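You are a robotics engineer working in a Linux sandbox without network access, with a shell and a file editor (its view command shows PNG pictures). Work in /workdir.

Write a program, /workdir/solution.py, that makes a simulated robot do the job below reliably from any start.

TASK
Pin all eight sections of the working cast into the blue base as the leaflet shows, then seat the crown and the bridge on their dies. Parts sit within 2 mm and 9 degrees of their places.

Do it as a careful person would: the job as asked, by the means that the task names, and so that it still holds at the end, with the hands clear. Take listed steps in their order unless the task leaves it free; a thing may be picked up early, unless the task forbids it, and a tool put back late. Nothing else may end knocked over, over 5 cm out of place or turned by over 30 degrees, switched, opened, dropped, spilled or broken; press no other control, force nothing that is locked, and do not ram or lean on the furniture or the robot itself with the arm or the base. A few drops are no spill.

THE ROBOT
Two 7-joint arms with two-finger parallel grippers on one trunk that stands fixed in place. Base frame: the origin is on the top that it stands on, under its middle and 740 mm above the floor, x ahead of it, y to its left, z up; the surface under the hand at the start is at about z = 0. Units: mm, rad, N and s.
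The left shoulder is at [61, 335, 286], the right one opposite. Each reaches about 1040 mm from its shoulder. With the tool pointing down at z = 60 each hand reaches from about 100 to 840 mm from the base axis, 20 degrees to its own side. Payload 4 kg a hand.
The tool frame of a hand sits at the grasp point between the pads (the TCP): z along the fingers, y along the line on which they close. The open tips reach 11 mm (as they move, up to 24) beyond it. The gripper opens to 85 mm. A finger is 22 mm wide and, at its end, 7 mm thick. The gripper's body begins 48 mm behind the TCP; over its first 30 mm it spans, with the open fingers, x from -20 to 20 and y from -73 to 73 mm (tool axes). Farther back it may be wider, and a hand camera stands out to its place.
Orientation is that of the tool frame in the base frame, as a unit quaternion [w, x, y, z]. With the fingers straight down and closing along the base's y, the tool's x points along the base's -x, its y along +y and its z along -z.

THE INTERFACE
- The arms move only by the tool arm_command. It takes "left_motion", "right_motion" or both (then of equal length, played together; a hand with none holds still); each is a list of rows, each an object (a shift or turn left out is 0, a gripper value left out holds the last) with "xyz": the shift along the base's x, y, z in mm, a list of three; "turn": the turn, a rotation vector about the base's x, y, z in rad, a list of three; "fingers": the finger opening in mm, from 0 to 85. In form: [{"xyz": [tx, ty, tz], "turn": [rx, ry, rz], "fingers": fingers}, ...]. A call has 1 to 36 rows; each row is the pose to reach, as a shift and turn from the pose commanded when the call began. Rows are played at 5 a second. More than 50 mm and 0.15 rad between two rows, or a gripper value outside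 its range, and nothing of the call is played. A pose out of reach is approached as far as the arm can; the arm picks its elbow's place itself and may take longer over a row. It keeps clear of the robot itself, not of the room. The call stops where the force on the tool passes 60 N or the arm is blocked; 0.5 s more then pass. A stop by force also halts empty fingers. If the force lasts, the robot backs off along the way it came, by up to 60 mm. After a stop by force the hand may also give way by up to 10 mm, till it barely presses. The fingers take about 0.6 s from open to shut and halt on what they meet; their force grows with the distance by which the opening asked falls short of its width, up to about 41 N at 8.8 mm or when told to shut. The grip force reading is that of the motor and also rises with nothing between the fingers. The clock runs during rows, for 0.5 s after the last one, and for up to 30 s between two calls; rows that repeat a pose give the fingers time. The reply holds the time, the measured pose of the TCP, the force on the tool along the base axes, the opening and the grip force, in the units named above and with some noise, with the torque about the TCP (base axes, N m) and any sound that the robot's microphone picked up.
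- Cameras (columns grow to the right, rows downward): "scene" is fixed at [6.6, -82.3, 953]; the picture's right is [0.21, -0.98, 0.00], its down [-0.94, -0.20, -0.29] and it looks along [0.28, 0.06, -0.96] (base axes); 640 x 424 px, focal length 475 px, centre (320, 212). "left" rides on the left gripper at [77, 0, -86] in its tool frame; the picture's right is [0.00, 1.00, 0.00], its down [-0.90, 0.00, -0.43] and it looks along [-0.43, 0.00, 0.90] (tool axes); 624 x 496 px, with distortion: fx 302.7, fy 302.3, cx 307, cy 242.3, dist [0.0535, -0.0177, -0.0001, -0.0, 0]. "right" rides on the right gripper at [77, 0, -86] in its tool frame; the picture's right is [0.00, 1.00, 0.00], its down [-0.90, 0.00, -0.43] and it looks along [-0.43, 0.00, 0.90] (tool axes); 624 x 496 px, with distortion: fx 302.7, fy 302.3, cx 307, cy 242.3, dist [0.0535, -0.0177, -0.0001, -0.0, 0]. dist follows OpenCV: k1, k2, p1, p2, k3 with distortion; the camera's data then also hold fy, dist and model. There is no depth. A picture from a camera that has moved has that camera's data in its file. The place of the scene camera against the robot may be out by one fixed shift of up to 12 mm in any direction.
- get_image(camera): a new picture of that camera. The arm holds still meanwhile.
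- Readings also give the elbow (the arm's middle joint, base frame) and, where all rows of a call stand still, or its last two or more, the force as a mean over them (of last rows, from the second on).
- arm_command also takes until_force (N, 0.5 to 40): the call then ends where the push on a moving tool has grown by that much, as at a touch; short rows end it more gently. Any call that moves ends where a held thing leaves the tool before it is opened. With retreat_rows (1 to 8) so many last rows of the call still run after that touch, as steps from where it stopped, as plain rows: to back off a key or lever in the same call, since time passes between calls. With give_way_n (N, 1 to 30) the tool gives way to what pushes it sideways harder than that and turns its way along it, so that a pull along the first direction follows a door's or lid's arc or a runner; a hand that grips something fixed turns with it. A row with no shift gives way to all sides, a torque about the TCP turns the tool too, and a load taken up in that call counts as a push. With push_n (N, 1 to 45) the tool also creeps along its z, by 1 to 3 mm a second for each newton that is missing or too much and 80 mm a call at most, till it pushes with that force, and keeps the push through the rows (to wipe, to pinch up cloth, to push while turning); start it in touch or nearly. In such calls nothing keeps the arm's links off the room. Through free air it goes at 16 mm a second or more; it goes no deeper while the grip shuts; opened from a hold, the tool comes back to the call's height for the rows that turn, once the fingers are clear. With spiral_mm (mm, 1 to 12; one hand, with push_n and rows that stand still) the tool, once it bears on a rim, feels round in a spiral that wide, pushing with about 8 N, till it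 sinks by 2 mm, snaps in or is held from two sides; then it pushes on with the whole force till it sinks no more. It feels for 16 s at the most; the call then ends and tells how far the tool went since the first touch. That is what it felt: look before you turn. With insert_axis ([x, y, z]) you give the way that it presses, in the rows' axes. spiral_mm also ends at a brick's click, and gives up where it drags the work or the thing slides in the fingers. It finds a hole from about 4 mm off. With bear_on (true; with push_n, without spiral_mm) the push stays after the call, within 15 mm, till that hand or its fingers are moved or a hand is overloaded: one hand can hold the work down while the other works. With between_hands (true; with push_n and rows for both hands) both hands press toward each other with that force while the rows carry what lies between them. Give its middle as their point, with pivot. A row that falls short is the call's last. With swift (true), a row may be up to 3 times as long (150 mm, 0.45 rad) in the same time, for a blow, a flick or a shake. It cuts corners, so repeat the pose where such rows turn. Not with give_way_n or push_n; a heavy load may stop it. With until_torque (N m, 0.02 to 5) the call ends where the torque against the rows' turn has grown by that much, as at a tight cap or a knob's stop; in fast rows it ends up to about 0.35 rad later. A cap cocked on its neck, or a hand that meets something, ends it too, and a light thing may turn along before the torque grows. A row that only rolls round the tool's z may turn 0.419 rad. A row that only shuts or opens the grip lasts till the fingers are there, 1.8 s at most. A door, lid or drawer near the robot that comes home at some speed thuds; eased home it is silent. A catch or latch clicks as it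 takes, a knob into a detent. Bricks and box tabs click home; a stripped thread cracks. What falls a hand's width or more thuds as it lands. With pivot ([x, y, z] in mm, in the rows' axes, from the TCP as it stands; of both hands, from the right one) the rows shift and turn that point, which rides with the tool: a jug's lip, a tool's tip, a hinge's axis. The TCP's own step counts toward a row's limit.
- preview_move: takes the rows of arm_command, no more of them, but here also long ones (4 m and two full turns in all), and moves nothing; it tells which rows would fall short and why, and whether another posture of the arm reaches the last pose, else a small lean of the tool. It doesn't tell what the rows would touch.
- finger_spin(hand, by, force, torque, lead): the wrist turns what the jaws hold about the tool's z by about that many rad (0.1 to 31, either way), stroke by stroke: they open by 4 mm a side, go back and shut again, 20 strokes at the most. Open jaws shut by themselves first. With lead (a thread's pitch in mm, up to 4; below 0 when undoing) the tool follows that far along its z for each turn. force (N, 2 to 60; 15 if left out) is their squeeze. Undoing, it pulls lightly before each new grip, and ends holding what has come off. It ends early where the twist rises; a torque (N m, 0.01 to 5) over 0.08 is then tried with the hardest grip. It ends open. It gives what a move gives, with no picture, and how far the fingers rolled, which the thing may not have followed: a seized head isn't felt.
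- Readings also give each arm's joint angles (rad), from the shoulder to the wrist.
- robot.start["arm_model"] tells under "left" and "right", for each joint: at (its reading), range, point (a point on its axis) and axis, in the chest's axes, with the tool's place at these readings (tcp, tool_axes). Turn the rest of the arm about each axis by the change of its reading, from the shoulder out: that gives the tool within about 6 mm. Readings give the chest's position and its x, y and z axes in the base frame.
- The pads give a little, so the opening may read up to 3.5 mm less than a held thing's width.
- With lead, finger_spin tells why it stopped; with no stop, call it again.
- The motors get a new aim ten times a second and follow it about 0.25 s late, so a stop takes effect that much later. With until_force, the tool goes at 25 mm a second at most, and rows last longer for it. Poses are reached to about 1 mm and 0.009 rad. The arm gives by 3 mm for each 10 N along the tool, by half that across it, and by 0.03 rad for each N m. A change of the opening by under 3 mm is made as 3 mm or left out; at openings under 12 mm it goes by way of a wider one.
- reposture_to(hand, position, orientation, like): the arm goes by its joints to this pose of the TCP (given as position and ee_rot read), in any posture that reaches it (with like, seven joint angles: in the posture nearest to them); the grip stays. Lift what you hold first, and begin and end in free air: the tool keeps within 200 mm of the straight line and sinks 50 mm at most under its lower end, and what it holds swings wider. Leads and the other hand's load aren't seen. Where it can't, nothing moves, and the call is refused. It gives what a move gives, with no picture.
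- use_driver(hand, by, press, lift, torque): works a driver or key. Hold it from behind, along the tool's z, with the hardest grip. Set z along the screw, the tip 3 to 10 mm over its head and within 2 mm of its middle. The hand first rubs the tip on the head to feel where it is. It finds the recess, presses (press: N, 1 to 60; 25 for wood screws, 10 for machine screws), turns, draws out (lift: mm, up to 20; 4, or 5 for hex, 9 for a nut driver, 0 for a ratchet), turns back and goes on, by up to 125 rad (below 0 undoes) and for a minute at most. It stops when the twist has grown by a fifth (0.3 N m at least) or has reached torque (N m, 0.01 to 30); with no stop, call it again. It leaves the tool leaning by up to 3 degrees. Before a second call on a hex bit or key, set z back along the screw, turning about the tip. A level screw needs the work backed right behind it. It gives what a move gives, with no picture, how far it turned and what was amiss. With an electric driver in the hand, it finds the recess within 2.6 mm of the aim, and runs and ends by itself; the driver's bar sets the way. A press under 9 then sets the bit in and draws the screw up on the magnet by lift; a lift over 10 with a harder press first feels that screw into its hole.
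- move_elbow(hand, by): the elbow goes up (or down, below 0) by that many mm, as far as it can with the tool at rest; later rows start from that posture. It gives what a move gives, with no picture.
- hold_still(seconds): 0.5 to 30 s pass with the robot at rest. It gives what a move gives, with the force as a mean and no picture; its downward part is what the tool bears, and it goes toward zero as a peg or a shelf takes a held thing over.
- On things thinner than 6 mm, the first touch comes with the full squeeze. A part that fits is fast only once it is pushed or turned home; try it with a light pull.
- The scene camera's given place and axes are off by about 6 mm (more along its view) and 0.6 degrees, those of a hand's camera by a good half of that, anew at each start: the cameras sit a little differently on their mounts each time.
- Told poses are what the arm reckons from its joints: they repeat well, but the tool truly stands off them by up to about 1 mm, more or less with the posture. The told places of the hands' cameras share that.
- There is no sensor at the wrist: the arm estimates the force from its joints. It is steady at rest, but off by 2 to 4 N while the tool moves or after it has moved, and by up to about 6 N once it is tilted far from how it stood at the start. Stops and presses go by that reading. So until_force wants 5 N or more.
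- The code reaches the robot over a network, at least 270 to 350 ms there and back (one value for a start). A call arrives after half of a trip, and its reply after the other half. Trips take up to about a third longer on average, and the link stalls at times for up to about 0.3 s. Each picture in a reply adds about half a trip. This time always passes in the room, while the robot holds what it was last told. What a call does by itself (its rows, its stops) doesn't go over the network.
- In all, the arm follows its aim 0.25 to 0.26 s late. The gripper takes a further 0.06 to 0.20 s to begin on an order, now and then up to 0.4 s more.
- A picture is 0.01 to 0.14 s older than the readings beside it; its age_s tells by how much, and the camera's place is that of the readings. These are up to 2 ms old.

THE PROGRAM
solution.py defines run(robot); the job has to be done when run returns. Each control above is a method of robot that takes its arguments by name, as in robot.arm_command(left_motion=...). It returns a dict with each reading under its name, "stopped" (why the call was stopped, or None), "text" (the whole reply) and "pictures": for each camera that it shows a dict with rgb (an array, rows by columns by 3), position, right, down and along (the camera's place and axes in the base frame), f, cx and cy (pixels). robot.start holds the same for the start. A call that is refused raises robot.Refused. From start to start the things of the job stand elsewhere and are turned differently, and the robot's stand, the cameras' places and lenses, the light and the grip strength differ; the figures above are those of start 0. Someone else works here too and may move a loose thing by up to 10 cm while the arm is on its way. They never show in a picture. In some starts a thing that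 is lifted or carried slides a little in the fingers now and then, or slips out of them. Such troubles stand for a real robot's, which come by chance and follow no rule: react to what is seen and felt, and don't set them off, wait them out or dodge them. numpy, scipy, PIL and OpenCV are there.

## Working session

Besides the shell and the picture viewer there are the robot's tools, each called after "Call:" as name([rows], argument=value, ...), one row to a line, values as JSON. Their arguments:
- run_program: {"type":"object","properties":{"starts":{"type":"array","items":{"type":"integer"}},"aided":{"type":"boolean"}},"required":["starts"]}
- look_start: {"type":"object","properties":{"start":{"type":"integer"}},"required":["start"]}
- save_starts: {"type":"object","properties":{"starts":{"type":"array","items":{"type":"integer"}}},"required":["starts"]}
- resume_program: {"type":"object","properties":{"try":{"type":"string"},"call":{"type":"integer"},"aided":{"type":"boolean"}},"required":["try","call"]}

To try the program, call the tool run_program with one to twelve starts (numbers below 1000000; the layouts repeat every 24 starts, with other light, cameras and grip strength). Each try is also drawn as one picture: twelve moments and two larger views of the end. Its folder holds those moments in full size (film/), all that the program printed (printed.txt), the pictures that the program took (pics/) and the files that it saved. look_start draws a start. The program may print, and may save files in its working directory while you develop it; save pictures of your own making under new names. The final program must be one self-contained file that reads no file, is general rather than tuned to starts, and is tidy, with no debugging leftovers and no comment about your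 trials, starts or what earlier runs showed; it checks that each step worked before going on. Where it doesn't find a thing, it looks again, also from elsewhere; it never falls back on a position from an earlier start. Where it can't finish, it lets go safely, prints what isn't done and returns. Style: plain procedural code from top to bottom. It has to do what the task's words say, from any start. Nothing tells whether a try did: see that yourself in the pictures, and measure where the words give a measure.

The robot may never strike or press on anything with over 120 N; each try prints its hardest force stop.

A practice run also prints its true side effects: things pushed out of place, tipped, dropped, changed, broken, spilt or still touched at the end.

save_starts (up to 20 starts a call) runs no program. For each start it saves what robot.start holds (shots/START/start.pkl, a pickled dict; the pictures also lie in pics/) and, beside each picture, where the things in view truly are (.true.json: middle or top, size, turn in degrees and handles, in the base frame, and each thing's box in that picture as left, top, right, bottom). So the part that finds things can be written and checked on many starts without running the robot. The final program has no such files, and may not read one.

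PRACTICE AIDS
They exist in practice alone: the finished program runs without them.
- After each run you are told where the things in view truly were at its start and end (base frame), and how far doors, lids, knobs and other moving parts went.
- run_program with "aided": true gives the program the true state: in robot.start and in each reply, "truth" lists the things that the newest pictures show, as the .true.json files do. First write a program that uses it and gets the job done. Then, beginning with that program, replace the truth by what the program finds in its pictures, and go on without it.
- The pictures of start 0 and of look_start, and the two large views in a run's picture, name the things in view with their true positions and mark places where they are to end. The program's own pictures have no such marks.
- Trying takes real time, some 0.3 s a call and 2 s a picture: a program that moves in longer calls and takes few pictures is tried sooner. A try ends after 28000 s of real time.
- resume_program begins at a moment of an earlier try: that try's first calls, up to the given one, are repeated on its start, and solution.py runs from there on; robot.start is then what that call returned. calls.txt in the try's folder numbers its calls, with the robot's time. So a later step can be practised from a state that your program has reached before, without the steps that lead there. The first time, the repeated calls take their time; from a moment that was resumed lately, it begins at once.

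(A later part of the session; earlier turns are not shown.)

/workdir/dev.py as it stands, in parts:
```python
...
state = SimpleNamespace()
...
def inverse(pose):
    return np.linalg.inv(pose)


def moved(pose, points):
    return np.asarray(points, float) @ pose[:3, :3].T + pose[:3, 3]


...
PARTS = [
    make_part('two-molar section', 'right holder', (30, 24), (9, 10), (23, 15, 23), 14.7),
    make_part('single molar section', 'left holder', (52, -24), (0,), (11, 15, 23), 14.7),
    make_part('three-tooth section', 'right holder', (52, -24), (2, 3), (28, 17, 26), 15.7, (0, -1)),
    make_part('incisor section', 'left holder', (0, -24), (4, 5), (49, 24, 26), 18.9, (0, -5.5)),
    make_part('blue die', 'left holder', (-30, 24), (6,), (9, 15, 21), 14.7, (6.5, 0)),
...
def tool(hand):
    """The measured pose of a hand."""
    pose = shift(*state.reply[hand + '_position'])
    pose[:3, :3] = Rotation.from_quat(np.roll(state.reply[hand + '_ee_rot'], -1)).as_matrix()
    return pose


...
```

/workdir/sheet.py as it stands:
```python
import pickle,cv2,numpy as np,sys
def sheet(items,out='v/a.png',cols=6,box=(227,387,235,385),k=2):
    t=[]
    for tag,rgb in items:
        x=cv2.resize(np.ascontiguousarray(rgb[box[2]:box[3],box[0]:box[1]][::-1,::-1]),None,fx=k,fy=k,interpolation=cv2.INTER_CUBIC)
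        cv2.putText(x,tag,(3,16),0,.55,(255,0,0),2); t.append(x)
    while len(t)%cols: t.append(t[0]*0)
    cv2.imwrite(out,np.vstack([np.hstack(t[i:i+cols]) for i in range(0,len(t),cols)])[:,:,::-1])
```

Call:
run_program(starts=[25,30,32,34,37,38], aided=true)

```text
start 25: the program ran to its end; ended at 413 s after 223 calls; force stops 0; side effects: none; picture: runs/015_start25/film.png
truly, at the start (base frame, mm): green-tipped die middle [185.0, 392.0, 23.0], turned -54.0 degrees; incisor section middle [213.0, 348.0, 26.0], turned -54.0 degrees; single molar section middle [246.0, 308.0, 24.0], turned -54.0 degrees; blue-tipped die middle [237.0, 403.0, 23.0], turned -54.0 degrees; metal crown middle [272.0, 354.0, 32.0], turned -54.0 degrees; zirconia bridge middle [105.0, 54.0, 32.0], turned -96.0 degrees; three-tooth section middle [94.0, -49.0, 26.0], turned -96.0 degrees; red-tipped die middle [150.0, 28.0, 23.0], turned -96.0 degrees; two-molar section middle [144.0, -32.0, 24.0], turned -96.0 degrees; leaflet middle [495.0, 172.0, 133.0], turned -94.0 degrees; die hardener bottle middle [562.0, -140.0, 55.0], turned -96.0 degrees; die holder middle [123.0, 1.0, 17.0], turned -96.0 degrees; die holder middle [235.0, 365.0, 17.0], turned -54.0 degrees; dowel pins box middle [542.0, -270.0, 25.0], turned -87.0 degrees
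truly, at the end (base frame, mm): green-tipped die middle [185.0, 392.0, 23.0], turned -54.0 degrees; incisor section middle [221.0, 196.0, 70.0], turned -82.0 degrees; single molar section middle [245.0, 307.0, 24.0], turned -54.0 degrees; blue-tipped die middle [234.0, 176.0, 67.0], turned -28.0 degrees; metal crown middle [252.0, 230.0, 82.0], turned -169.0 degrees; zirconia bridge middle [246.0, 174.0, 75.0], turned -8.0 degrees; toothless section middle [100.0, 3.0, 20.0], turned -96.0 degrees; three-tooth section middle [161.0, 316.0, 8.0], turned -59.0 degrees; red-tipped die middle [252.0, 230.0, 67.0], turned -170.0 degrees; two-molar section middle [269.0, 169.0, 68.0], turned -3.0 degrees; die holder middle [234.0, 364.0, 17.0], turned -54.0 degrees; leaflet middle [495.0, 172.0, 133.0], turned -94.0 degrees; die holder middle [124.0, 0.0, 17.0], turned -96.0 degrees

start 30: the program ran to its end; ended at 520 s after 282 calls; force stops 0; side effects: none; picture: runs/015_start30/film.png
truly, at the start (base frame, mm): green-tipped die middle [199.0, 170.0, 23.0], turned -101.0 degrees; incisor section middle [186.0, 120.0, 26.0], turned -101.0 degrees; single molar section middle [179.0, 68.0, 24.0], turned -101.0 degrees; blue-tipped die middle [242.0, 140.0, 23.0], turned -101.0 degrees; zirconia bridge middle [91.0, -121.0, 32.0], turned -89.0 degrees; three-tooth section middle [92.0, -224.0, 26.0], turned -89.0 degrees; red-tipped die middle [139.0, -141.0, 23.0], turned -89.0 degrees; two-molar section middle [140.0, -201.0, 24.0], turned -89.0 degrees; leaflet middle [461.0, -128.0, 133.0], turned -99.0 degrees; die hardener bottle middle [562.0, -440.0, 55.0], turned -96.0 degrees; die holder middle [213.0, 115.0, 17.0], turned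 -101.0 degrees; dowel pins box middle [542.0, -570.0, 25.0], turned -87.0 degrees
truly, at the end (base frame, mm): green-tipped die middle [251.0, -130.0, 67.0], turned -10.0 degrees; incisor section middle [221.0, -104.0, 70.0], turned -83.0 degrees; single molar section middle [263.0, -69.0, 68.0], turned -177.0 degrees; blue-tipped die middle [234.0, -124.0, 67.0], turned -29.0 degrees; metal crown middle [252.0, -71.0, 82.0], turned -170.0 degrees; zirconia bridge middle [244.0, -127.0, 82.0], turned -21.0 degrees; toothless section middle [242.0, -127.0, 64.0], turned -18.0 degrees; three-tooth section middle [234.0, -77.0, 70.0], turned -151.0 degrees; red-tipped die middle [252.0, -70.0, 67.0], turned -170.0 degrees; two-molar section middle [269.0, -131.0, 68.0], turned -3.0 degrees; leaflet middle [461.0, -128.0, 133.0], turned -99.0 degrees; die holder middle [116.0, -171.0, 17.0], turned -90.0 degrees; die holder middle [212.0, 114.0, 17.0], turned -102.0 degrees

start 32: the program ran to its end; ended at 418 s after 256 calls; force stops 0; side effects: none; picture: runs/015_start32/film.png
truly, at the start (base frame, mm): green-tipped die middle [164.0, -23.0, 23.0], turned -73.0 degrees; incisor section middle [176.0, -73.0, 26.0], turned -73.0 degrees; single molar section middle [194.0, -122.0, 24.0], turned -73.0 degrees; blue-tipped die middle [216.0, -30.0, 23.0], turned -73.0 degrees; metal crown middle [234.0, -87.0, 32.0], turned -73.0 degrees; zirconia bridge middle [262.0, -308.0, 32.0], turned -114.0 degrees; toothless section middle [241.0, -355.0, 20.0], turned -114.0 degrees; three-tooth section middle [219.0, -402.0, 26.0], turned -114.0 degrees; red-tipped die middle [297.0, -347.0, 23.0], turned -114.0 degrees; two-molar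 section middle [272.0, -401.0, 24.0], turned -114.0 degrees; die hardener bottle middle [562.0, -540.0, 55.0], turned -96.0 degrees; dowel pins box middle [542.0, -670.0, 25.0], turned -87.0 degrees; leaflet middle [466.0, -237.0, 133.0], turned -87.0 degrees; die holder middle [263.0, -364.0, 17.0], turned -114.0 degrees; die holder middle [202.0, -65.0, 17.0], turned -73.0 degrees
truly, at the end (base frame, mm): green-tipped die middle [251.0, -230.0, 67.0], turned -10.0 degrees; incisor section middle [221.0, -204.0, 70.0], turned -83.0 degrees; single molar section middle [263.0, -169.0, 68.0], turned -177.0 degrees; blue-tipped die middle [234.0, -224.0, 67.0], turned -28.0 degrees; metal crown middle [251.0, -171.0, 82.0], turned -170.0 degrees; zirconia bridge middle [244.0, -228.0, 82.0], turned -19.0 degrees; toothless section middle [242.0, -228.0, 64.0], turned -18.0 degrees; three-tooth section middle [234.0, -176.0, 70.0], turned -150.0 degrees; red-tipped die middle [251.0, -170.0, 67.0], turned -170.0 degrees; two-molar section middle [269.0, -232.0, 68.0], turned -3.0 degrees; die holder middle [202.0, -66.0, 17.0], turned -73.0 degrees; leaflet middle [466.0, -237.0, 133.0], turned -87.0 degrees; die holder middle [262.0, -364.0, 17.0], turned -114.0 degrees; dowel pins box middle [542.0, -670.0, 25.0], turned -87.0 degrees

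start 34: the program ran to its end; ended at 528 s after 284 calls; force stops 0; side effects: none; picture: runs/015_start34/film.png
truly, at the start (base frame, mm): green-tipped die middle [208.0, 14.0, 23.0], turned -71.0 degrees; incisor section middle [222.0, -36.0, 26.0], turned -71.0 degrees; single molar section middle [242.0, -84.0, 24.0], turned -71.0 degrees; blue-tipped die middle [260.0, 9.0, 23.0], turned -71.0 degrees; metal crown middle [280.0, -47.0, 32.0], turned -71.0 degrees; zirconia bridge middle [207.0, -392.0, 32.0], turned -68.0 degrees; toothless section middle [226.0, -439.0, 20.0], turned -68.0 degrees; three-tooth section middle [246.0, -487.0, 26.0], turned -68.0 degrees; red-tipped die middle [259.0, -393.0, 23.0], turned -68.0 degrees; two-molar section middle [282.0, -448.0, 24.0], turned -68.0 degrees; leaflet middle [460.0, -234.0, 133.0], turned -97.0 degrees; die holder middle [248.0, -430.0, 17.0], turned -68.0 degrees; die hardener bottle middle [562.0, -540.0, 55.0], turned -96.0 degrees; die holder middle [248.0, -27.0, 17.0], turned -71.0 degrees; dowel pins box middle [542.0, -670.0, 25.0], turned -87.0 degrees
truly, at the end (base frame, mm): green-tipped die middle [252.0, -230.0, 67.0], turned -9.0 degrees; incisor section middle [221.0, -204.0, 70.0], turned -83.0 degrees; single molar section middle [263.0, -169.0, 68.0], turned -177.0 degrees; blue-tipped die middle [234.0, -224.0, 67.0], turned -29.0 degrees; metal crown middle [252.0, -170.0, 82.0], turned -170.0 degrees; zirconia bridge middle [244.0, -227.0, 82.0], turned -18.0 degrees; toothless section middle [242.0, -228.0, 64.0], turned -19.0 degrees; three-tooth section middle [234.0, -176.0, 70.0], turned -150.0 degrees; red-tipped die middle [252.0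, -170.0, 67.0], turned -170.0 degrees; two-molar section middle [269.0, -232.0, 68.0], turned -3.0 degrees; leaflet middle [460.0, -234.0, 133.0], turned -97.0 degrees; die holder middle [247.0, -27.0, 17.0], turned -71.0 degrees; die holder middle [249.0, -430.0, 17.0], turned -68.0 degrees; dowel pins box middle [542.0, -670.0, 25.0], turned -87.0 degrees

start 37: the program ran to its end; ended at 563 s after 305 calls; force stops 0; side effects: none; picture: runs/015_start37/film.png
truly, at the start (base frame, mm): green-tipped die middle [242.0, 13.0, 23.0], turned -117.0 degrees; incisor section middle [215.0, -32.0, 26.0], turned -117.0 degrees; single molar section middle [194.0, -79.0, 24.0], turned -117.0 degrees; blue-tipped die middle [274.0, -28.0, 23.0], turned -117.0 degrees; zirconia bridge middle [219.0, -362.0, 32.0], turned -89.0 degrees; toothless section middle [220.0, -413.0, 20.0], turned -89.0 degrees; red-tipped die middle [268.0, -383.0, 23.0], turned -89.0 degrees; die hardener bottle middle [562.0, -540.0, 55.0], turned -96.0 degrees; dowel pins box middle [542.0, -670.0, 25.0], turned -87.0 degrees; leaflet middle [467.0, -238.0, 133.0], turned -93.0 degrees; die holder middle [244.0, -413.0, 17.0], turned -89.0 degrees; die holder middle [240.0, -44.0, 17.0], turned -117.0 degrees
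truly, at the end (base frame, mm): green-tipped die middle [251.0, -230.0, 67.0], turned -9.0 degrees; incisor section middle [221.0, -204.0, 70.0], turned -83.0 degrees; single molar section middle [263.0, -169.0, 68.0], turned -177.0 degrees; blue-tipped die middle [232.0, -323.0, 7.0], turned -180.0 degrees; metal crown middle [251.0, -170.0, 82.0], turned -169.0 degrees; zirconia bridge middle [243.0, -228.0, 82.0], turned -18.0 degrees; toothless section middle [242.0, -228.0, 64.0], turned -18.0 degrees; three-tooth section middle [234.0, -176.0, 70.0], turned -150.0 degrees; red-tipped die middle [252.0, -170.0, 67.0], turned -170.0 degrees; two-molar section middle [269.0, -232.0, 68.0], turned -3.0 degrees; die holder middle [238.0, -44.0, 17.0], turned -117.0 degrees; leaflet middle [467.0, -238.0, 133.0], turned -93.0 degrees; die holder middle [243.0, -413.0, 17.0], turned -89.0 degrees; dowel pins box middle [542.0, -670.0, 25.0], turned -87.0 degrees

start 38: the program ran to its end; ended at 413 s after 211 calls; force stops 0; side effects: none; picture: runs/015_start38/film.png
truly, at the start (base frame, mm): green-tipped die middle [191.0, 110.0, 23.0], turned -83.0 degrees; incisor section middle [194.0, 58.0, 26.0], turned -83.0 degrees; single molar section middle [203.0, 7.0, 24.0], turned -83.0 degrees; blue-tipped die middle [241.0, 94.0, 23.0], turned -83.0 degrees; metal crown middle [248.0, 35.0, 32.0], turned -83.0 degrees; zirconia bridge middle [217.0, -253.0, 32.0], turned -126.0 degrees; toothless section middle [187.0, -295.0, 20.0], turned -126.0 degrees; three-tooth section middle [157.0, -337.0, 26.0], turned -126.0 degrees; red-tipped die middle [244.0, -298.0, 23.0], turned -126.0 degrees; two-molar section middle [209.0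, -347.0, 24.0], turned -126.0 degrees; die hardener bottle middle [512.0, -490.0, 55.0], turned -96.0 degrees; dowel pins box middle [492.0, -620.0, 25.0], turned -87.0 degrees; leaflet middle [458.0, -199.0, 133.0], turned -89.0 degrees; die holder middle [207.0, -309.0, 17.0], turned -126.0 degrees; die holder middle [221.0, 62.0, 17.0], turned -83.0 degrees
truly, at the end (base frame, mm): green-tipped die middle [201.0, -180.0, 67.0], turned -10.0 degrees; incisor section middle [171.0, -154.0, 70.0], turned -83.0 degrees; single molar section middle [213.0, -119.0, 68.0], turned -176.0 degrees; blue-tipped die middle [184.0, -174.0, 67.0], turned -29.0 degrees; metal crown middle [201.0, -121.0, 82.0], turned -170.0 degrees; zirconia bridge middle [194.0, -177.0, 82.0], turned -21.0 degrees; toothless section middle [187.0, -295.0, 20.0], turned -126.0 degrees; three-tooth section middle [157.0, -337.0, 26.0], turned -126.0 degrees; red-tipped die middle [201.0, -120.0, 67.0], turned -170.0 degrees; two-molar section middle [209.0, -347.0, 24.0], turned -126.0 degrees; die holder middle [220.0, 61.0, 17.0], turned -83.0 degrees; die holder middle [207.0, -309.0, 17.0], turned -126.0 degrees; leaflet middle [458.0, -199.0, 133.0], turned -89.0 degrees; dowel pins box middle [492.0, -620.0, 25.0], turned -87.0 degrees; die hardener bottle middle [512.0, -490.0, 55.0], turned -96.0 degrees
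```

```bash
cd /workdir; for s in 25 37; do echo "#### $s"; grep -v ' pic \|preview ok' runs/015_start$s/log.txt | grep -v ' mv .*[0-9]  $' | grep -v 'TOUCH\| holder \[' | cut -c1-230; done; for s in 30 32 34 38; do echo "#### $s"; grep 'LEFT\|LOST\|refus\|short\|calib\|heard' runs/015_start$s/log.txt | cut -c1-150 | sed 's/ section//; s/LEFT //' | tr '\n' ';' ; echo; done
```

```text
#### 25
  28.0 survey {'base': (0.57, array([253., 202.]), -92), 'leaflet': (0.69, array([402., 178.]), -96), 'right holder': (0.69, array([123.,   2.]), -96), 'left holder': (0.63, array([235., 364.]), -54)}
  89.6 calibration right (array([-0.77, -1.67,  5.5 , -0.  ,  0.  ,  0.  ]), array([253.03, 199.02,  62.01]), np.float64(-89.80803247439869), np.float64(0.05734653733070161))
 131.9 calibration left (array([ 1.14, -2.33, -1.88, -0.  , -0.  , -0.  ]), array([253.29, 201.16,  62.01]), np.float64(-90.23305660524355), np.float64(0.074573543261792))
 131.9 ===== two-molar section
 131.9 plan 0.34 left [ 1. -0.  0.] [ 0.    0.   25.97]
 155.8 base [-0.4  -0.03  0.05] 4
 161.8 LEFT two-molar section 0 0 0.4
 165.9 ===== single molar section
 165.9 plan 0.94 right [-1.  0.  0.] [ 0.    0.   25.97]
 175.2 plan 0.94 right [ 1. -0.  0.] [ 0.    0.   25.97]
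 175.2 plan 1.31 right [-0.99  0.    0.14] [-4.06  0.   26.77]
 175.2 plan 1.31 right [ 0.99 -0.   -0.14] [-4.06  0.   26.77]
 175.2 ===== three-tooth section
 175.2 plan 0.49 right [-1.  0.  0.] [ 0.   -1.   25.95]
 201.9 base [ 0.11  0.08 -0.28] 6
 207.3 LEFT three-tooth section 0 0 11.1
 210.7 LEFT three-tooth section 0.8 0 11.0
 214.1 LEFT three-tooth section -0.8 0 11.0
 217.5 LEFT three-tooth section 0 0.8 11.0
 220.8 LEFT three-tooth section 0 -0.8 10.9
 225.9 ===== incisor section
 225.9 plan 0.34 right [-1.  0.  0.] [ 0.   -5.5  25.86]
 246.9 base [-0.31 -0.07  0.  ] 3
 252.8 LEFT incisor section 0 0 0.7
 257.2 ===== blue die
 257.2 plan 1.13 right [-0.96  0.    0.28] [-1.47  0.   27.57]
 278.3 base [-0.4   0.1   0.01] 2
 283.9 LEFT blue die 0 0 7.6
 287.1 LEFT blue die 0.8 0 8.0
 290.4 LEFT blue die -0.8 0 8.1
 293.6 LEFT blue die 0 0.8 8.0
 296.9 LEFT blue die 0 -0.8 8.2
 302.1 ===== toothless section
 302.1 plan 1.99 right [-0.91  0.   -0.41] [-1.7   0.   27.87]
 307.0 preview right hand would fall short: row 1 (row 1: the arm would meet the robot's body; short by 12.0 mm and 0.0 rad; another posture of the arm reaches the last pose)
 307.0 plan 2.1 right [-0.85  0.   -0.53] [-5.37  0.   27.66]
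 310.2 preview right hand would fall short: row 1 (row 1: the arm would meet the robot's body; short by 11.0 mm and 0.0 rad; another posture of the arm reaches the last pose)
 310.2 ===== green die
 310.2 plan 0.83 right [-0.99  0.    0.14] [-3.56  0.   26.77]
 314.3 plan 0.83 right [ 0.99 -0.   -0.14] [-3.56  0.   26.77]
 314.3 plan 1.08 right [-0.96  0.    0.28] [ 0.03  0.   27.57]
 314.3 plan 1.08 right [ 0.96 -0.   -0.28] [ 0.03  0.   27.57]
 314.3 ===== red die
 314.3 plan 0.26 right [-1.  0.  0.] [ 0.    0.   25.97]
 336.0 base [0.38 0.27 0.01] 2
 342.0 LEFT red die 0 0 0.7
 346.5 ===== bridge
 346.5 plan 0.0 right [-1.  0.  0.] [ 0.  0. 41.]
 368.0 base [-0.2  -0.04 -0.01] 1
 374.0 LEFT bridge 0 0 0.9
 378.0 ===== crown
 378.0 plan 0.57 right [-0.99  0.    0.14] [-4.05  0.   41.8 ]
 400.0 base [ 0.12 -0.01  0.  ] 1
 405.9 LEFT crown 0 0 1.0
 412.2 cpu 21
#### 37
  26.7 survey {'base': (0.63, array([ 248., -200.]), -92), 'leaflet': (0.77, array([ 370., -235.]), -96), 'right holder': (0.72, array([ 236., -414.]), -90), 'left holder': (0.63, array([234., -43.]), -117)}
  89.6 calibration left (array([-0.61,  0.66,  0.19, -0.  , -0.  ,  0.  ]), array([ 252.84, -199.85,   62.  ]), np.float64(-90.1200810694993), np.float64(0.06411519541633481))
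 132.4 calibration right (array([-1.8 ,  3.83,  4.21, -0.  ,  0.  ,  0.  ]), array([ 253.65, -200.86,   62.  ]), np.float64(-90.11011710633402), np.float64(0.05935246719366205))
 132.4 ===== two-molar section
 132.4 plan 0.71 right [ 0.99 -0.   -0.14] [ 1.94  0.   26.77]
 132.4 preview right hand would fall short: row 8, 9, 10, 11 (row 8: joint 6, 7 at its end (1 is at the shoulder); short by 6.0 mm and 0.977 rad; another posture of the arm reaches the last pose)
 168.4 base [-0.17 -0.17  0.15] 4
 174.7 LEFT two-molar section 0 0 0.3
 178.2 ===== single molar section
 178.2 plan 0.34 right [-1.  0.  0.] [ 0.    0.   25.97]
 183.8 plan 0.71 right [-0.99  0.   -0.14] [ 4.06  0.   26.77]
 186.6 plan 0.94 left [ 1. -0.  0.] [ 0.    0.   25.97]
 224.5 base [-0.02  0.07  0.21] 11
 230.5 LEFT single molar section 0 0 0.1
 234.7 ===== three-tooth section
 234.7 plan 1.58 left [ 0.91 -0.    0.41] [-9.74 -1.   27.86]
 257.0 base [0.08 0.22 0.01] 6
 263.0 LEFT three-tooth section 0 0 2.8
 268.0 ===== incisor section
 268.0 plan 0.34 left [ 1. -0.  0.] [ 0.   -5.5  25.86]
 289.0 base [0.01 0.3  0.  ] 4
 294.4 LEFT incisor section 0 0 10.9
 298.6 LEFT incisor section 0.8 0 0.8
 302.6 ===== blue die
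 302.6 plan 0.27 left [-1.  0.  0.] [ 6.5   0.   25.97]
 309.3 preview left hand would fall short: row 8, 9, 10, 11, 12 (row 8: the arm would meet the robot's body; short by 6.0 mm and 1.658 rad; another posture of the arm reaches the last pose)
 309.3 plan 0.27 left [ 1. -0.  0.] [ 6.5   0.   25.97]
 309.3 preview left hand would fall short: row 6, 7 (row 6: the arm would meet the robot's body; short by 0.0 mm and 1.309 rad; another posture of the arm reaches the last pose)
 342.0 base [0.32 0.   0.2 ] 3
 347.0 LEFT blue die 0 0 15.5
 350.4 LEFT blue die 0.8 0 14.4
 353.6 LEFT blue die -0.8 0 14.8
 356.9 LEFT blue die 0 0.8 14.5
 360.3 LEFT blue die 0 -0.8 14.5
 365.4 ===== toothless section
 365.4 plan 1.07 left [ 0.96 -0.    0.28] [ 1.97  0.   27.57]
 387.1 base [-0.17  0.08 -0.  ] 1
 393.0 LEFT toothless section 0 0 4.4
 396.1 LEFT toothless section 0.8 0 4.5
 399.6 LEFT toothless section -0.8 0 4.3
 402.9 LEFT toothless section 0 0.8 4.3
 406.0 LEFT toothless section 0 -0.8 4.3
 411.3 ===== green die
 411.3 plan 0.22 left [-1.  0.  0.] [ 0.    0.   25.97]
 417.2 preview left hand would fall short: row 9, 10, 11, 12 (row 9: the arm would meet the robot's body; short by 6.0 mm and 1.379 rad; another posture of the arm reaches the last pose)
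 417.2 plan 0.22 left [ 1. -0.  0.] [ 0.    0.   25.97]
 444.5 base [-0.2  -0.01  0.02] 1
 449.4 LEFT green die 0 0 16.2
 453.5 LEFT green die 0.8 0 7.4
 458.6 ===== red die
 458.6 plan 0.8 left [ 0.99 -0.    0.14] [ 3.56  0.   26.77]
 481.2 base [0. 0. 0.] 0
 486.6 LEFT red die 0 0 7.2
 491.9 ===== bridge
 491.9 plan 0.42 left [ 0.99 -0.    0.14] [-3.34  0.   41.8 ]
 514.6 base [0. 0. 0.] 0
 520.6 LEFT bridge 0 0 1.9
 526.1 ===== crown
 526.1 plan 0.0 left [-1.  0.  0.] [ 0.  0. 41.]
 548.1 base [0. 0. 0.] 0
 554.3 LEFT crown 0 0 1.9
 562.0 cpu 25
#### 30
  44.7 preview right hand would fall short: row 7, 8 (row 7: joint 6, 7 at its end (1 is at the shoulder); short by 2.0 mm and 0.436 rad; another post;  80.5 calibration right (array([-4.06,  1.08,  5.37, -0.  , -0.01, -0.  ]), array([252.71, -99.38,  62.  ]), np.float64(-90.06792043083165), np.float; 123.7 calibration left (array([ 0.56, -0.04, -6.42, -0.  , -0.  , -0.  ]), array([ 253.61, -100.41,   62.  ]), np.float64(-90.17287391948803), np.flo; 153.1 two-molar 0 0 0.2; 185.8 single molar 0 0 0.1; 218.0 three-tooth 0 0 0.7; 248.6 incisor 0 0 -0.2; 261.0 preview left hand would fall short: row 9, 10, 11, 12, 13 (row 9: the arm would meet the robot's body; short by 6.0 mm and 1.379 rad; another p; 261.0 preview left hand would fall short: row 6, 7 (row 6: joint 6, 7 at its end (1 is at the shoulder); short by 1.0 mm and 0.524 rad; another postu; 299.4 blue die 0 0 0.8; 329.9 toothless 0 0 9.5; 333.1 toothless 0.8 0 8.5; 336.1 toothless -0.8 0 8.1; 339.3 toothless 0 0.8 8.1; 342.3 toothless 0 -0.8 9.6; 390.2 green die 0 0 7.5; 445.3 red die 0 0 15.9; 449.2 red die 0.8 0 7.0; 481.5 bridge 0 0 1.1; 513.5 crown 0 0 1.2;
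#### 32
  86.6 calibration left (array([-3.43,  1.85,  1.57,  0.01,  0.  ,  0.  ]), array([ 252.73, -200.3 ,   62.  ]), np.float64(-89.90634979986504), np.flo; 115.7 two-molar 0 0 0.3; 147.4 single molar 0 0 0.2; 177.7 three-tooth 0 0 0.4; 207.3 incisor 0 0 2.0; 237.3 blue die 0 0 1.2; 268.3 toothless 0 0 12.0; 271.6 toothless 0.8 0 8.5; 274.7 toothless -0.8 0 8.4; 277.9 toothless 0 0.8 8.0; 280.8 toothless 0 -0.8 10.0; 310.8 green die 0 0 7.6; 341.1 red die 0 0 8.4; 344.2 red die 0.8 0 7.1; 377.6 bridge 0 0 1.6; 410.0 crown 0 0 1.5;
#### 34
  88.8 calibration left (array([-3.65,  1.93,  2.63,  0.  , -0.01, -0.  ]), array([ 253.62, -200.39,   62.  ]), np.float64(-90.13658776883788), np.flo; 131.3 calibration right (array([ 1.95,  0.62, -5.04,  0.  ,  0.  ,  0.  ]), array([ 252.39, -199.32,   62.  ]), np.float64(-90.44547834226975), np.fl; 131.3 preview right hand would fall short: row 8, 9, 10, 11 (row 8: joint 6, 7 at its end (1 is at the shoulder); short by 7.0 mm and 1.257 rad; anot; 171.2 two-molar 0 0 0.1; 205.0 single molar 0 0 11.2; 208.0 single molar 0.8 0 11.3; 212.1 single molar -0.8 0 0.3; 250.9 three-tooth 0 0 11.1; 253.7 three-tooth 0.8 0 10.9; 257.8 three-tooth -0.8 0 0.1; 289.6 incisor 0 0 5.5; 293.2 incisor 0.8 0 0.6; 344.4 blue die 0 0 1.1; 374.7 toothless 0 0 14.1; 377.9 toothless 0.8 0 14.9; 381.1 toothless -0.8 0 14.3; 384.4 toothless 0 0.8 13.9; 387.6 toothless 0 -0.8 15.7; 420.1 green die 0 0 7.0; 454.8 red die 0 0 7.4; 488.2 bridge 0 0 1.4; 520.1 crown 0 0 1.8;
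#### 38
  88.5 calibration left (array([ 0.6 , -0.12, -7.85,  0.01, -0.  , -0.  ]), array([ 203.15, -150.29,   61.99]), np.float64(-89.99515465459528), np.flo;  88.5 preview left hand would fall short: row 8 (row 8: the arm would meet the other arm; short by 14.0 mm and 3.7 rad; another posture of the arm re; 124.7 single molar 0 0 11.2; 127.8 single molar 0.8 0 11.2; 132.2 single molar -0.8 0 0.3; 136.2 preview left hand would fall short: row 8 (row 8: the arm would meet the other arm; short by 19.0 mm and 3.962 rad; another posture of the arm ; 154.8 preview left hand would fall short: row 1, 2, 3, 4 (row 1: the arm would meet the other arm; short by 174.0 mm and 0.0 rad; no clear posture re; 156.7 refused left [ 163.68 -331.75  380.  ] it found no way there; nothing moved; 191.5 incisor 0 0 0.1; 223.2 blue die 0 0 1.0; 232.8 preview left hand would fall short: row 8, 9, 10, 11 (row 8: the arm would meet the robot's body; short by 4.0 mm and 1.641 rad; another postur; 232.8 preview left hand would fall short: row 6, 7 (row 6: joint 7 at its end (1 is at the shoulder); short by 0.0 mm and 1.868 rad; no clear posture; 242.5 preview left hand would fall short: row 8, 9, 10, 11 (row 8: the arm would meet the robot's body; short by 4.0 mm and 1.658 rad; another postur; 242.5 preview left hand would fall short: row 5, 6, 7 (row 5: the arm would meet the other arm; short by 0.0 mm and 0.541 rad; no clear posture reach; 289.5 green die 0 0 1.0; 322.0 red die 0 0 6.9; 332.1 preview left hand would fall short: row 8, 9, 10, 11 (row 8: the arm would meet the robot's body; short by 3.0 mm and 1.606 rad; another postur; 332.1 preview left hand would fall short: row 6, 7 (row 6: the arm would meet the robot's body; short by 0.0 mm and 1.693 rad; another posture of the; 372.2 bridge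 0 0 1.1; 405.2 crown 0 0 1.4;
```

```bash
cd /workdir && cat > t7.py <<'E'
from dev import *
import sys,glob
KEY={'two-molar section':'two-molar','single molar section':'single molar','three-tooth section':'three-tooth','incisor section':'incisor','blue die':'blue-tipped','toothless section':'toothless','green die':'green-tipped','red die':'red-tipped','bridge':'bridge','crown':'crown'}
def tr(s,name):
    return next((t for t in s['truth'] or [] if KEY[name] in t['name']),None)
def toolof(s):
    state.reply=s['reply']; return tool(s['hand'])
if __name__=='__main__':
  for d in sys.argv[1:]:
    S=pickle.load(open(d+'/shots.pkl','rb')); print(d)
    for p in PARTS:
        sh=[(i,s) for i,s in enumerate(S) if s['part']==p.name and s['by'] in('pick','insert')]
        out=[]
        for i,s in sh[:-1]:
            t=tr(s,p.name)
            if t: out.append((i,moved(inverse(toolof(s)),t['centre']),t['tilt'],s['reply'][s['hand']+'_finger_gap']))
        if out: print(f'  {p.name[:9]:9s}',out[0][0],' | '.join(f"{o[1][0]-out[0][1][0]:4.1f} {o[1][1]-out[0][1][1]:4.1f} {o[1][2]-out[0][1][2]:4.1f} t{o[2]} g{o[3]}" for o in out))
E
python t7.py runs/015_start25 runs/015_start37 runs/015_start34
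```

```text
runs/015_start25
  two-molar 16  0.0  0.0  0.0 t0 g14.4 | -0.4  0.9  0.1 t0 g14.4 | -1.2  0.3  0.8 t0 g14.4 | -0.6  0.8 -0.1 t0 g14.4
  three-too 23  0.0  0.0  0.0 t1 g15.7 | -0.0 -0.5  0.3 t1 g15.7 | -3.4 -0.4 -1.0 t3 g15.7 | -4.2 -0.7 -1.4 t2 g15.7
  incisor s 30  0.0  0.0  0.0 t1 g18.9 | -1.0 -0.3  0.3 t1 g18.9 |  0.0  0.2 -0.2 t1 g18.9 | -0.5  0.0  0.1 t1 g18.9
  blue die  37  0.0  0.0  0.0 t0 g14.4 |  0.1 -0.2  0.6 t0 g14.4 | -0.8  0.0  0.3 t0 g14.4 | -0.1  0.0 -0.2 t0 g14.4
  red die   46  0.0  0.0  0.0 t0 g14.4 |  0.5 -0.1  0.5 t0 g14.4 | -0.0 -0.6  0.3 t0 g14.4 |  0.4 -1.0 -0.0 t0 g14.4
  bridge    53  0.0  0.0  0.0 t0 g12.0 | -0.5 -0.1 -0.7 t0 g12.0 | -0.6 -0.5 -0.2 t0 g12.0 | -0.5 -0.2 -0.3 t1 g12.0
  crown     60  0.0  0.0  0.0 t2 g11.5 |  0.2  0.4  0.0 t2 g11.5 |  0.5 -0.2 -0.1 t2 g11.5 |  0.4 -1.0 -0.2 t2 g11.5
runs/015_start37
  two-molar 16  0.0  0.0  0.0 t0 g14.3 |  0.3  0.1  0.3 t0 g14.3 |  0.4  0.1  0.4 t0 g14.3 |  0.5  0.8  0.0 t0 g14.3
  single mo 25  0.0  0.0  0.0 t0 g14.3 | -0.0 -0.1 -0.0 t0 g14.3 |  0.7 -0.5  0.3 t0 g14.3 |  0.3 -0.4  0.3 t0 g14.3
  three-too 32  0.0  0.0  0.0 t0 g15.1 | -0.8  0.3  0.3 t1 g15.1 | -0.6 -0.2  0.4 t1 g15.1 | -0.1 -0.0  0.3 t0 g15.1
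  incisor s 39  0.0  0.0  0.0 t0 g18.4 | -0.0 -0.0 -0.1 t0 g18.4 | -0.1 -0.7 -0.3 t0 g18.4 | -0.2  0.2  0.1 t1 g18.4
  blue die  47  0.0  0.0  0.0 t0 g14.3 |  0.0 -0.0  0.5 t0 g14.3 |  0.5 -0.6 -1.1 t0 g14.3 |  0.7 -0.6 -0.6 t10 g14.3
  toothless 54  0.0  0.0  0.0 t0 g14.3 | -0.4 -0.4 -0.5 t0 g14.3 | -0.2 -0.4 -0.5 t0 g14.3 |  0.2 -0.4  0.2 t1 g14.3
  green die 62  0.0  0.0  0.0 t0 g14.3 | -0.0 -0.2 -0.3 t0 g14.3 | -0.5 -0.8  0.5 t0 g14.3 |  0.5  0.0 -0.1 t1 g14.3
  red die   69  0.0  0.0  0.0 t0 g14.3 |  0.3  0.1  0.3 t0 g14.3 |  0.5 -0.2 -0.0 t0 g14.3 |  1.0  0.1 -0.1 t1 g14.3
  bridge    76  0.0  0.0  0.0 t1 g10.0 | -0.4  0.8 -0.5 t1 g10.0 | -0.4  0.4  0.0 t1 g10.0 |  0.3  0.0 -0.2 t0 g10.0
  crown     83  0.0  0.0  0.0 t0 g11.6 |  0.6 -0.5  0.4 t0 g11.6 | -0.7 -0.4 -0.3 t0 g11.6 |  0.3 -0.1 -0.2 t0 g11.6
runs/015_start34
  two-molar 16  0.0  0.0  0.0 t0 g14.4 |  0.7  0.5  0.2 t0 g14.4 |  0.4  1.3  0.3 t0 g14.4 | -0.1  0.1  0.1 t0 g14.4
  single mo 23  0.0  0.0  0.0 t1 g14.4 | -0.0 -0.2 -0.2 t1 g14.4 | -0.5  0.4 -0.4 t1 g14.4 |  0.1  0.5 -0.3 t0 g14.4
  three-too 30  0.0  0.0  0.0 t0 g15.7 |  0.9  0.3  1.1 t0 g15.7 |  0.2  0.2  0.6 t0 g15.7 | -0.0 -0.3  0.1 t1 g15.7
  incisor s 37  0.0  0.0  0.0 t2 g18.9 |  0.0  0.3 -0.4 t2 g18.9 | -0.5  0.7  0.1 t2 g18.9 |  0.1  0.3 -0.2 t1 g18.9
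  blue die  44  0.0  0.0  0.0 t0 g14.4 | -0.7 -0.5  0.4 t0 g14.4 | -0.6  0.4 -0.5 t0 g14.4 | -0.2 -0.2 -0.1 t0 g14.4
  toothless 51  0.0  0.0  0.0 t0 g14.4 | -0.4  0.7 -0.0 t0 g14.4 |  0.0  0.2  0.2 t0 g14.4 | -0.6  0.3 -0.3 t0 g14.4
  green die 58  0.0  0.0  0.0 t0 g14.4 | -0.1  0.1  0.3 t0 g14.4 | -0.1 -0.3 -0.4 t0 g14.4 |  0.3 -0.1 -0.2 t0 g14.4
  red die   65  0.0  0.0  0.0 t0 g14.4 | -0.3 -0.1 -0.0 t0 g14.4 | -0.1  0.1 -0.4 t0 g14.4 | -0.4 -0.4  0.2 t0 g14.4
  bridge    72  0.0  0.0  0.0 t2 g9.9 |  0.9 -1.2  0.1 t2 g9.9 | -0.0 -0.8 -0.3 t2 g9.9 |  0.2 -0.4 -0.4 t1 g9.9
  crown     79  0.0  0.0  0.0 t0 g11.5 | -0.7  0.6  0.4 t0 g11.5 | -0.8 -0.1  0.5 t0 g11.5 | -0.7  0.6  0.2 t1 g11.5
```

```bash
cd /workdir && grep -A14 '===== single\|===== green' runs/015_start25/log.txt | cut -c1-170 | head -34; grep -A42 '===== blue' runs/015_start37/log.txt | cut -c1-150 | tail -32; python - <<'E'
import pickle
from sheet import sheet
A=pickle.load(open('runs/015_start25/shots.pkl','rb'));B=pickle.load(open('runs/015_start37/shots.pkl','rb'))
sheet([('25/%d'%i,A[i]['picture']['rgb']) for i in (23,24,25,26)]+[('37/%d'%i,B[i]['picture']['rgb']) for i in (47,48,49,50)],'v/a.png',4,box=(237,377,235,395),k=2.4)
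E
```

```text
 165.9 ===== single molar section
 165.9 plan 0.94 right [-1.  0.  0.] [ 0.    0.   25.97]
 169.7     mv l [268.5 170.2 380.3] [-0.5  0.1  0.3] F [1.1, -1.9, -2.1] gap 21.1 0.0  
 175.2     mv l [280.1 660.1 380. ] [0.1 0.1 0. ] F [0.3, 0.2, -2.0] gap 21.1 0.1  
 175.2 plan 0.94 right [ 1. -0.  0.] [ 0.    0.   25.97]
 175.2 plan 1.31 right [-0.99  0.    0.14] [-4.06  0.   26.77]
 175.2 plan 1.31 right [ 0.99 -0.   -0.14] [-4.06  0.   26.77]
 175.2 ===== three-tooth section
 175.2 plan 0.49 right [-1.  0.  0.] [ 0.   -1.   25.95]
 182.8     mv r [ 93.6 -46.4 379.9] [-0.1 -0.  -0.1] F [0.0, -0.5, -0.6] gap 85.1 0.1  
 185.1     mv r [ 93.8 -46.7 144.7] [ 0.1 -0.3  0.2] F [-0.6, -0.4, 0.4] gap 70.1 0.1  
 185.1     pic 21
 185.1 holder [ 2.54 -0.67  0.13] 0.56 0.94
 185.1 preview ok
 187.9     mv r [ 93.2 -49.  144.9] [-0.1  0.1  0.3] F [-0.2, 0.2, 0.1] gap 25.3 0.1  
--
 310.2 ===== green die
 310.2 plan 0.83 right [-0.99  0.    0.14] [-3.56  0.   26.77]
 314.3     mv r [ 99.6   8.2 374. ] [-0.3 -0.6 -6. ] F [0.2, 0.7, -0.7] gap 70.4 0.0  
 314.3 plan 0.83 right [ 0.99 -0.   -0.14] [-3.56  0.   26.77]
 314.3 plan 1.08 right [-0.96  0.    0.28] [ 0.03  0.   27.57]
 314.3 plan 1.08 right [ 0.96 -0.   -0.28] [ 0.03  0.   27.57]
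 314.3 ===== red die
 314.3 plan 0.26 right [-1.  0.  0.] [ 0.    0.   25.97]
 317.6     mv r [150.3  28.6 380.2] [ 0.2 -0.3  0.2] F [0.1, -0.9, -1.0] gap 70.4 0.2  
 319.9     mv r [150.2  28.9 144.4] [ 0.1  0.  -0.5] F [0.3, -0.8, 1.1] gap 70.4 0.0  
 319.9     pic 44
 319.9 holder [ 1.85  0.71 -0.09] 0.07 0.9
 319.9 preview ok
 322.1     mv r [150.9  27.4 145.1] [0.3 0.4 0.3] F [0.1, -0.2, 0.7] gap 23.7 0.1  
 323.7     mv r [150.5  26.8  80.5] [-0.1 -0.2 -0.3] F [-0.2, -1.4, -0.3] gap 23.7 0.1  
 324.7     mv l [270.5 -33.8 144.8] [ 0.5  0.3 -0.1] F [-0.8, 0.5, 2.9] gap 70.5 0.1  
 324.7     pic 45
 324.7 holder [1.15 0.2  0.25] -0.06 1.0
 324.7 preview ok
 327.0     mv l [269.8 -35.3 145.1] [ 0.2 -0.1 -0. ] F [-0.9, 0.5, 3.5] gap 24.0 0.0  
 328.5     mv l [268.9 -34.6  81.3] [-0.7  0.6  0.2] F [0.2, 0.1, 1.3] gap 24.0 0.1  
 328.5     pic 46
 328.5 holder [-0.22 -0.04  0.17] -0.0 1.0
 331.5     mv l [269.6 -35.3  45.3] [-0.1 -0.3 -0. ] F [0.3, 0.1, 2.3] gap 24.0 0.1  
 333.0     mv l [269.6 -35.3  45.2] [-0.1 -0.3 -0.1] F [0.5, 0.1, 2.2] gap 17.3 0.0  
 334.3     mv l [269.6 -35.4  45.2] [-0.1 -0.4 -0.1] F [0.3, 0.0, 2.3] gap 14.3 17.7  
 334.3     pic 47
 336.6     mv l [269.6 -35.3  61.7] [-0.1 -0.3  0.4] F [-0.4, -0.8, 0.8] gap 14.3 16.7  
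 336.6     pic 48
 342.0     mv l [ 239.6 -226.7  119.1] [ 0.1  0.4 -0.8] F [-0.3, -0.4, 2.7] gap 14.3 16.5  
 342.0     pic 49
 342.0 base [0.32 0.   0.2 ] 3
 343.9     mv l [ 239.7 -227.5  117.2] [ 0.2 -0.   0.1] F [-1.3, -0.8, 3.4] gap 14.3 16.9  
 347.0     mv l [ 239.6 -228.   103.6] [ 0.1 -0.5 18. ] F [0.4, 0.0, 1.2] gap 14.3 16.9 TOUCH 
 347.0 LEFT blue die 0 0 15.5
 348.3     mv l [ 240.1 -228.1  107. ] [-0.1 -0.3  0.4] F [0.1, -0.1, 0.9] gap 14.3 17.1  
 350.4     mv l [ 240.  -228.7  102.5] [-0.2 -0.9 16.9] F [0.4, 0.2, 1.8] gap 14.3 16.9 TOUCH 
 350.4 LEFT blue die 0.8 0 14.4
 351.7     mv l [ 238.8 -227.7  105.8] [-0.  -0.6  0.3] F [-0.4, 1.3, 1.0] gap 14.3 16.8  
 353.6     mv l [ 239.4 -228.3  102.9] [ 0.6 -1.2 17.3] F [-0.2, 0.5, 3.8] gap 14.3 17.4 TOUCH 
 353.6 LEFT blue die -0.8 0 14.8
 354.9     mv l [ 239.7 -226.8  106.3] [-0.2 -0.   0.4] F [-0.2, 0.4, 2.0] gap 14.3 16.9  
 356.9     mv l [ 240.1 -227.4  102.6] [ 0.2 -0.6 17. ] F [-1.2, 1.3, 2.1] gap 14.3 16.9 TOUCH 
 356.9 LEFT blue die 0 0.8 14.5
 358.2     mv l [ 238.9 -228.2  106. ] [-0.3 -0.   0.4] F [0.2, 1.5, 1.1] gap 14.3 17.8  
 360.3     mv l [ 239.5 -228.6  102.6] [ 0.3 -0.4 17. ] F [-0.3, 0.4, 1.8] gap 14.3 17.1 TOUCH 
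 360.3 LEFT blue die 0 -0.8 14.5
```

View /workdir/v/a.png

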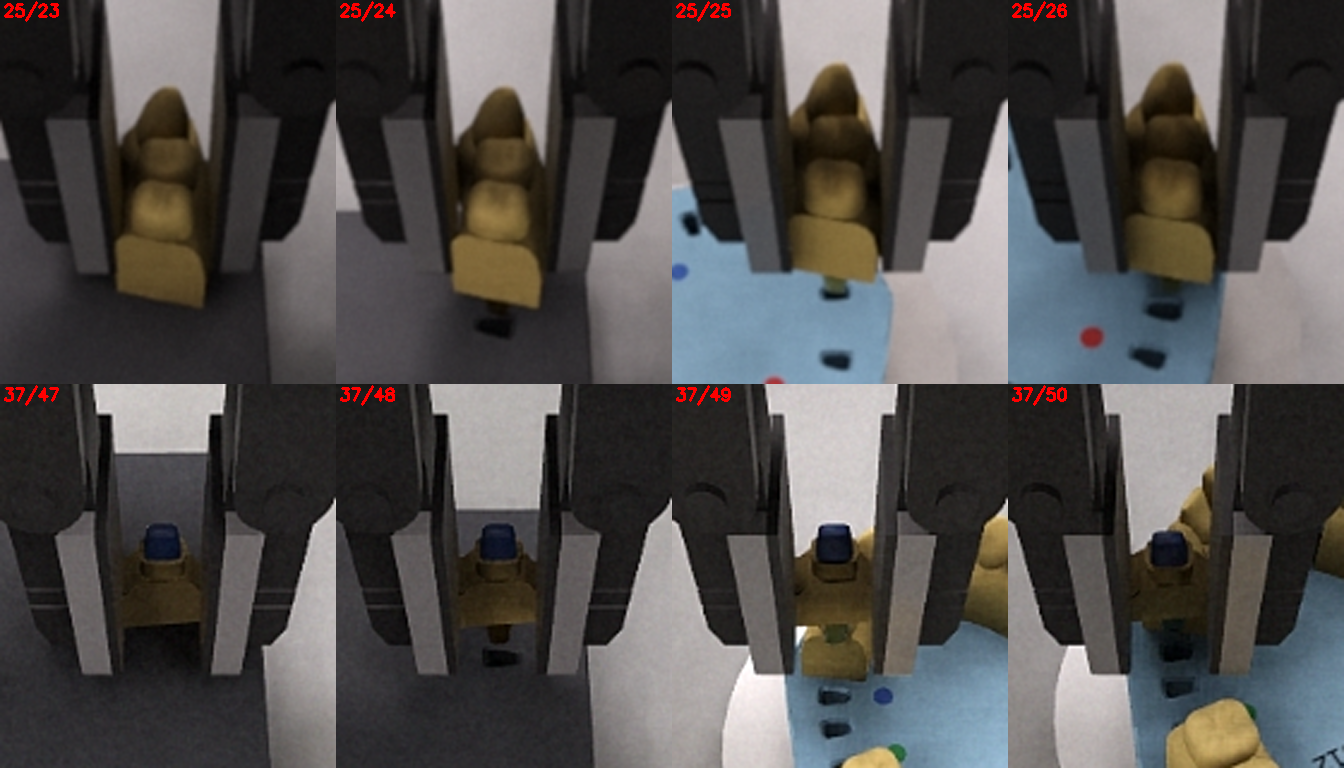

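```bash
cd /workdir && cat vh2.py | head -40; python - <<'E'
import pickle,numpy as np
h=pickle.load(open('hviews.pkl','rb')); print(type(h),len(h))
x=h[0] if isinstance(h,list) else h
print(type(x), x.keys() if hasattr(x,'keys') else [type(y) for y in x])
for r in ('006','007','008','009'):
    S=pickle.load(open(f'runs/{r}_start0/shots.pkl','rb')); print(r,len(S),[s[0] for s in S][:60])
E
ls v | head -80
```

```text
from edge0 import *
from scipy.ndimage import map_coordinates
HV=pickle.load(open('hviews.pkl','rb'))
P={'green':('hl',-52,-24,9),'inc':('hl',0,-24,27),'molar':('hl',52,-24,9),'blue':('hl',-30,24,9),'crown':('hl',30,24,9),'bridge':('hr',-52,-24,17),'gap':('hr',0,-24,9),'three':('hr',52,-24,17),'red':('hr',-30,24,9),'two':('hr',30,24,17)}
k=4; out=[]
for name,(tag,x0,y0,hx) in P.items():
    xs=np.arange(-hx,hx,1/k); ys=np.arange(-14,10,1/k); zs=np.arange(0,30,1/k)
    G=np.stack(np.meshgrid(xs,ys,zs,indexing='ij'),-1); cnt=np.zeros(G.shape[:3])
    for p in HV[tag]:
        im=p['rgb'].astype(float); ch=im.max(2)-im.min(2); m=ch/45
        if name=='bridge': m=im[...,0]/125
        uv=proj(p,np.zeros(6),G.reshape(-1,3)+[x0,y0,16]); v=map_coordinates(m,uv[:,::-1].T,order=1,cval=2).reshape(cnt.shape); cnt+=v<1
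    V=cnt<=1
    top=(V*zs).max(2).T[::-1]/28; a=(V.sum(1).T[::-1]/k/16); b=V.sum(0).T[::-1]/k/12
    im=np.vstack([top,a]); im=np.hstack([im,np.vstack([np.zeros((len(ys),len(ys))),b])])
    im=cv2.applyColorMap((np.clip(im,0,1)*255).astype(np.uint8),cv2.COLORMAP_TURBO); im=cv2.resize(im,None,fx=2,fy=2,interpolation=0)
    for z in range(0,30,5): im[-1-z*8,::4]=255
    cv2.putText(im,name,(im.shape[1]-150,40),0,1,(255,255,255)); out.append(im)
r1=np.hstack(out[:5]); r2=np.hstack(out[5:]); w=max(r1.shape[1],r2.shape[1])
cv2.imwrite('v/a.png',np.vstack([np.pad(r,((0,0),(0,w-r.shape[1]),(0,0))) for r in(r1,r2)]))
<class 'dict'> 2
<class 'dict'> dict_keys(['hr', 'hl'])
006 55 ['base', 'base', 'base', 'base', 'base', 'base', 'base', 'base', 'base', 'base', 'base', 'base', 'base', 'base', 'base', 'base', 'base', 'base', 'base', 'base', 'base', 'base', 'base', 'base', 'base', 'base', 'base', 'base', 'hr', 'hr', 'hr', 'hr', 'hr', 'hr', 'hr', 'hr', 'hr', 'hr', 'hr', 'hr', 'hr', 'hl', 'hl', 'hl', 'hl', 'hl', 'hl', 'hl', 'hl', 'hl', 'hl', 'hl', 'hl', 'hl', 'hl']
007 18 ['hr', 'hr', 'hr', 'hr', 'hr', 'hr', 'hr', 'hr', 'hl', 'hl', 'hl', 'hl', 'hl', 'hl', 'hl', 'hl', 'hl', 'hl']
008 33 ['closed', 'two pre', 'two around', 'two gripped', 'two lifted', 'two over', 'two hover', 'two in', 'two after', 'molar pre', 'molar around', 'molar gripped', 'molar lifted', 'molar over', 'molar hover', 'molar in', 'molar after', 'three pre', 'three around', 'three gripped', 'three lifted', 'three over', 'three hover', 'three in', 'three after', 'inc pre', 'inc around', 'inc gripped', 'inc lifted', 'inc over', 'inc hover', 'inc in', 'inc after']
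009 21 ['molar around', 'molar gripped', 'molar hard', 'green around', 'green gripped', 'green hard', 'blue around', 'blue gripped', 'blue hard', 'crown around', 'crown gripped', 'crown hard', 'red around', 'red gripped', 'red hard', 'gap around', 'gap gripped', 'gap hard', 'bridge around', 'bridge gripped', 'bridge hard']
a.png
b.png
c.png
scenes0.png
scenes1.png
scenes2.png
scenes3.png
```

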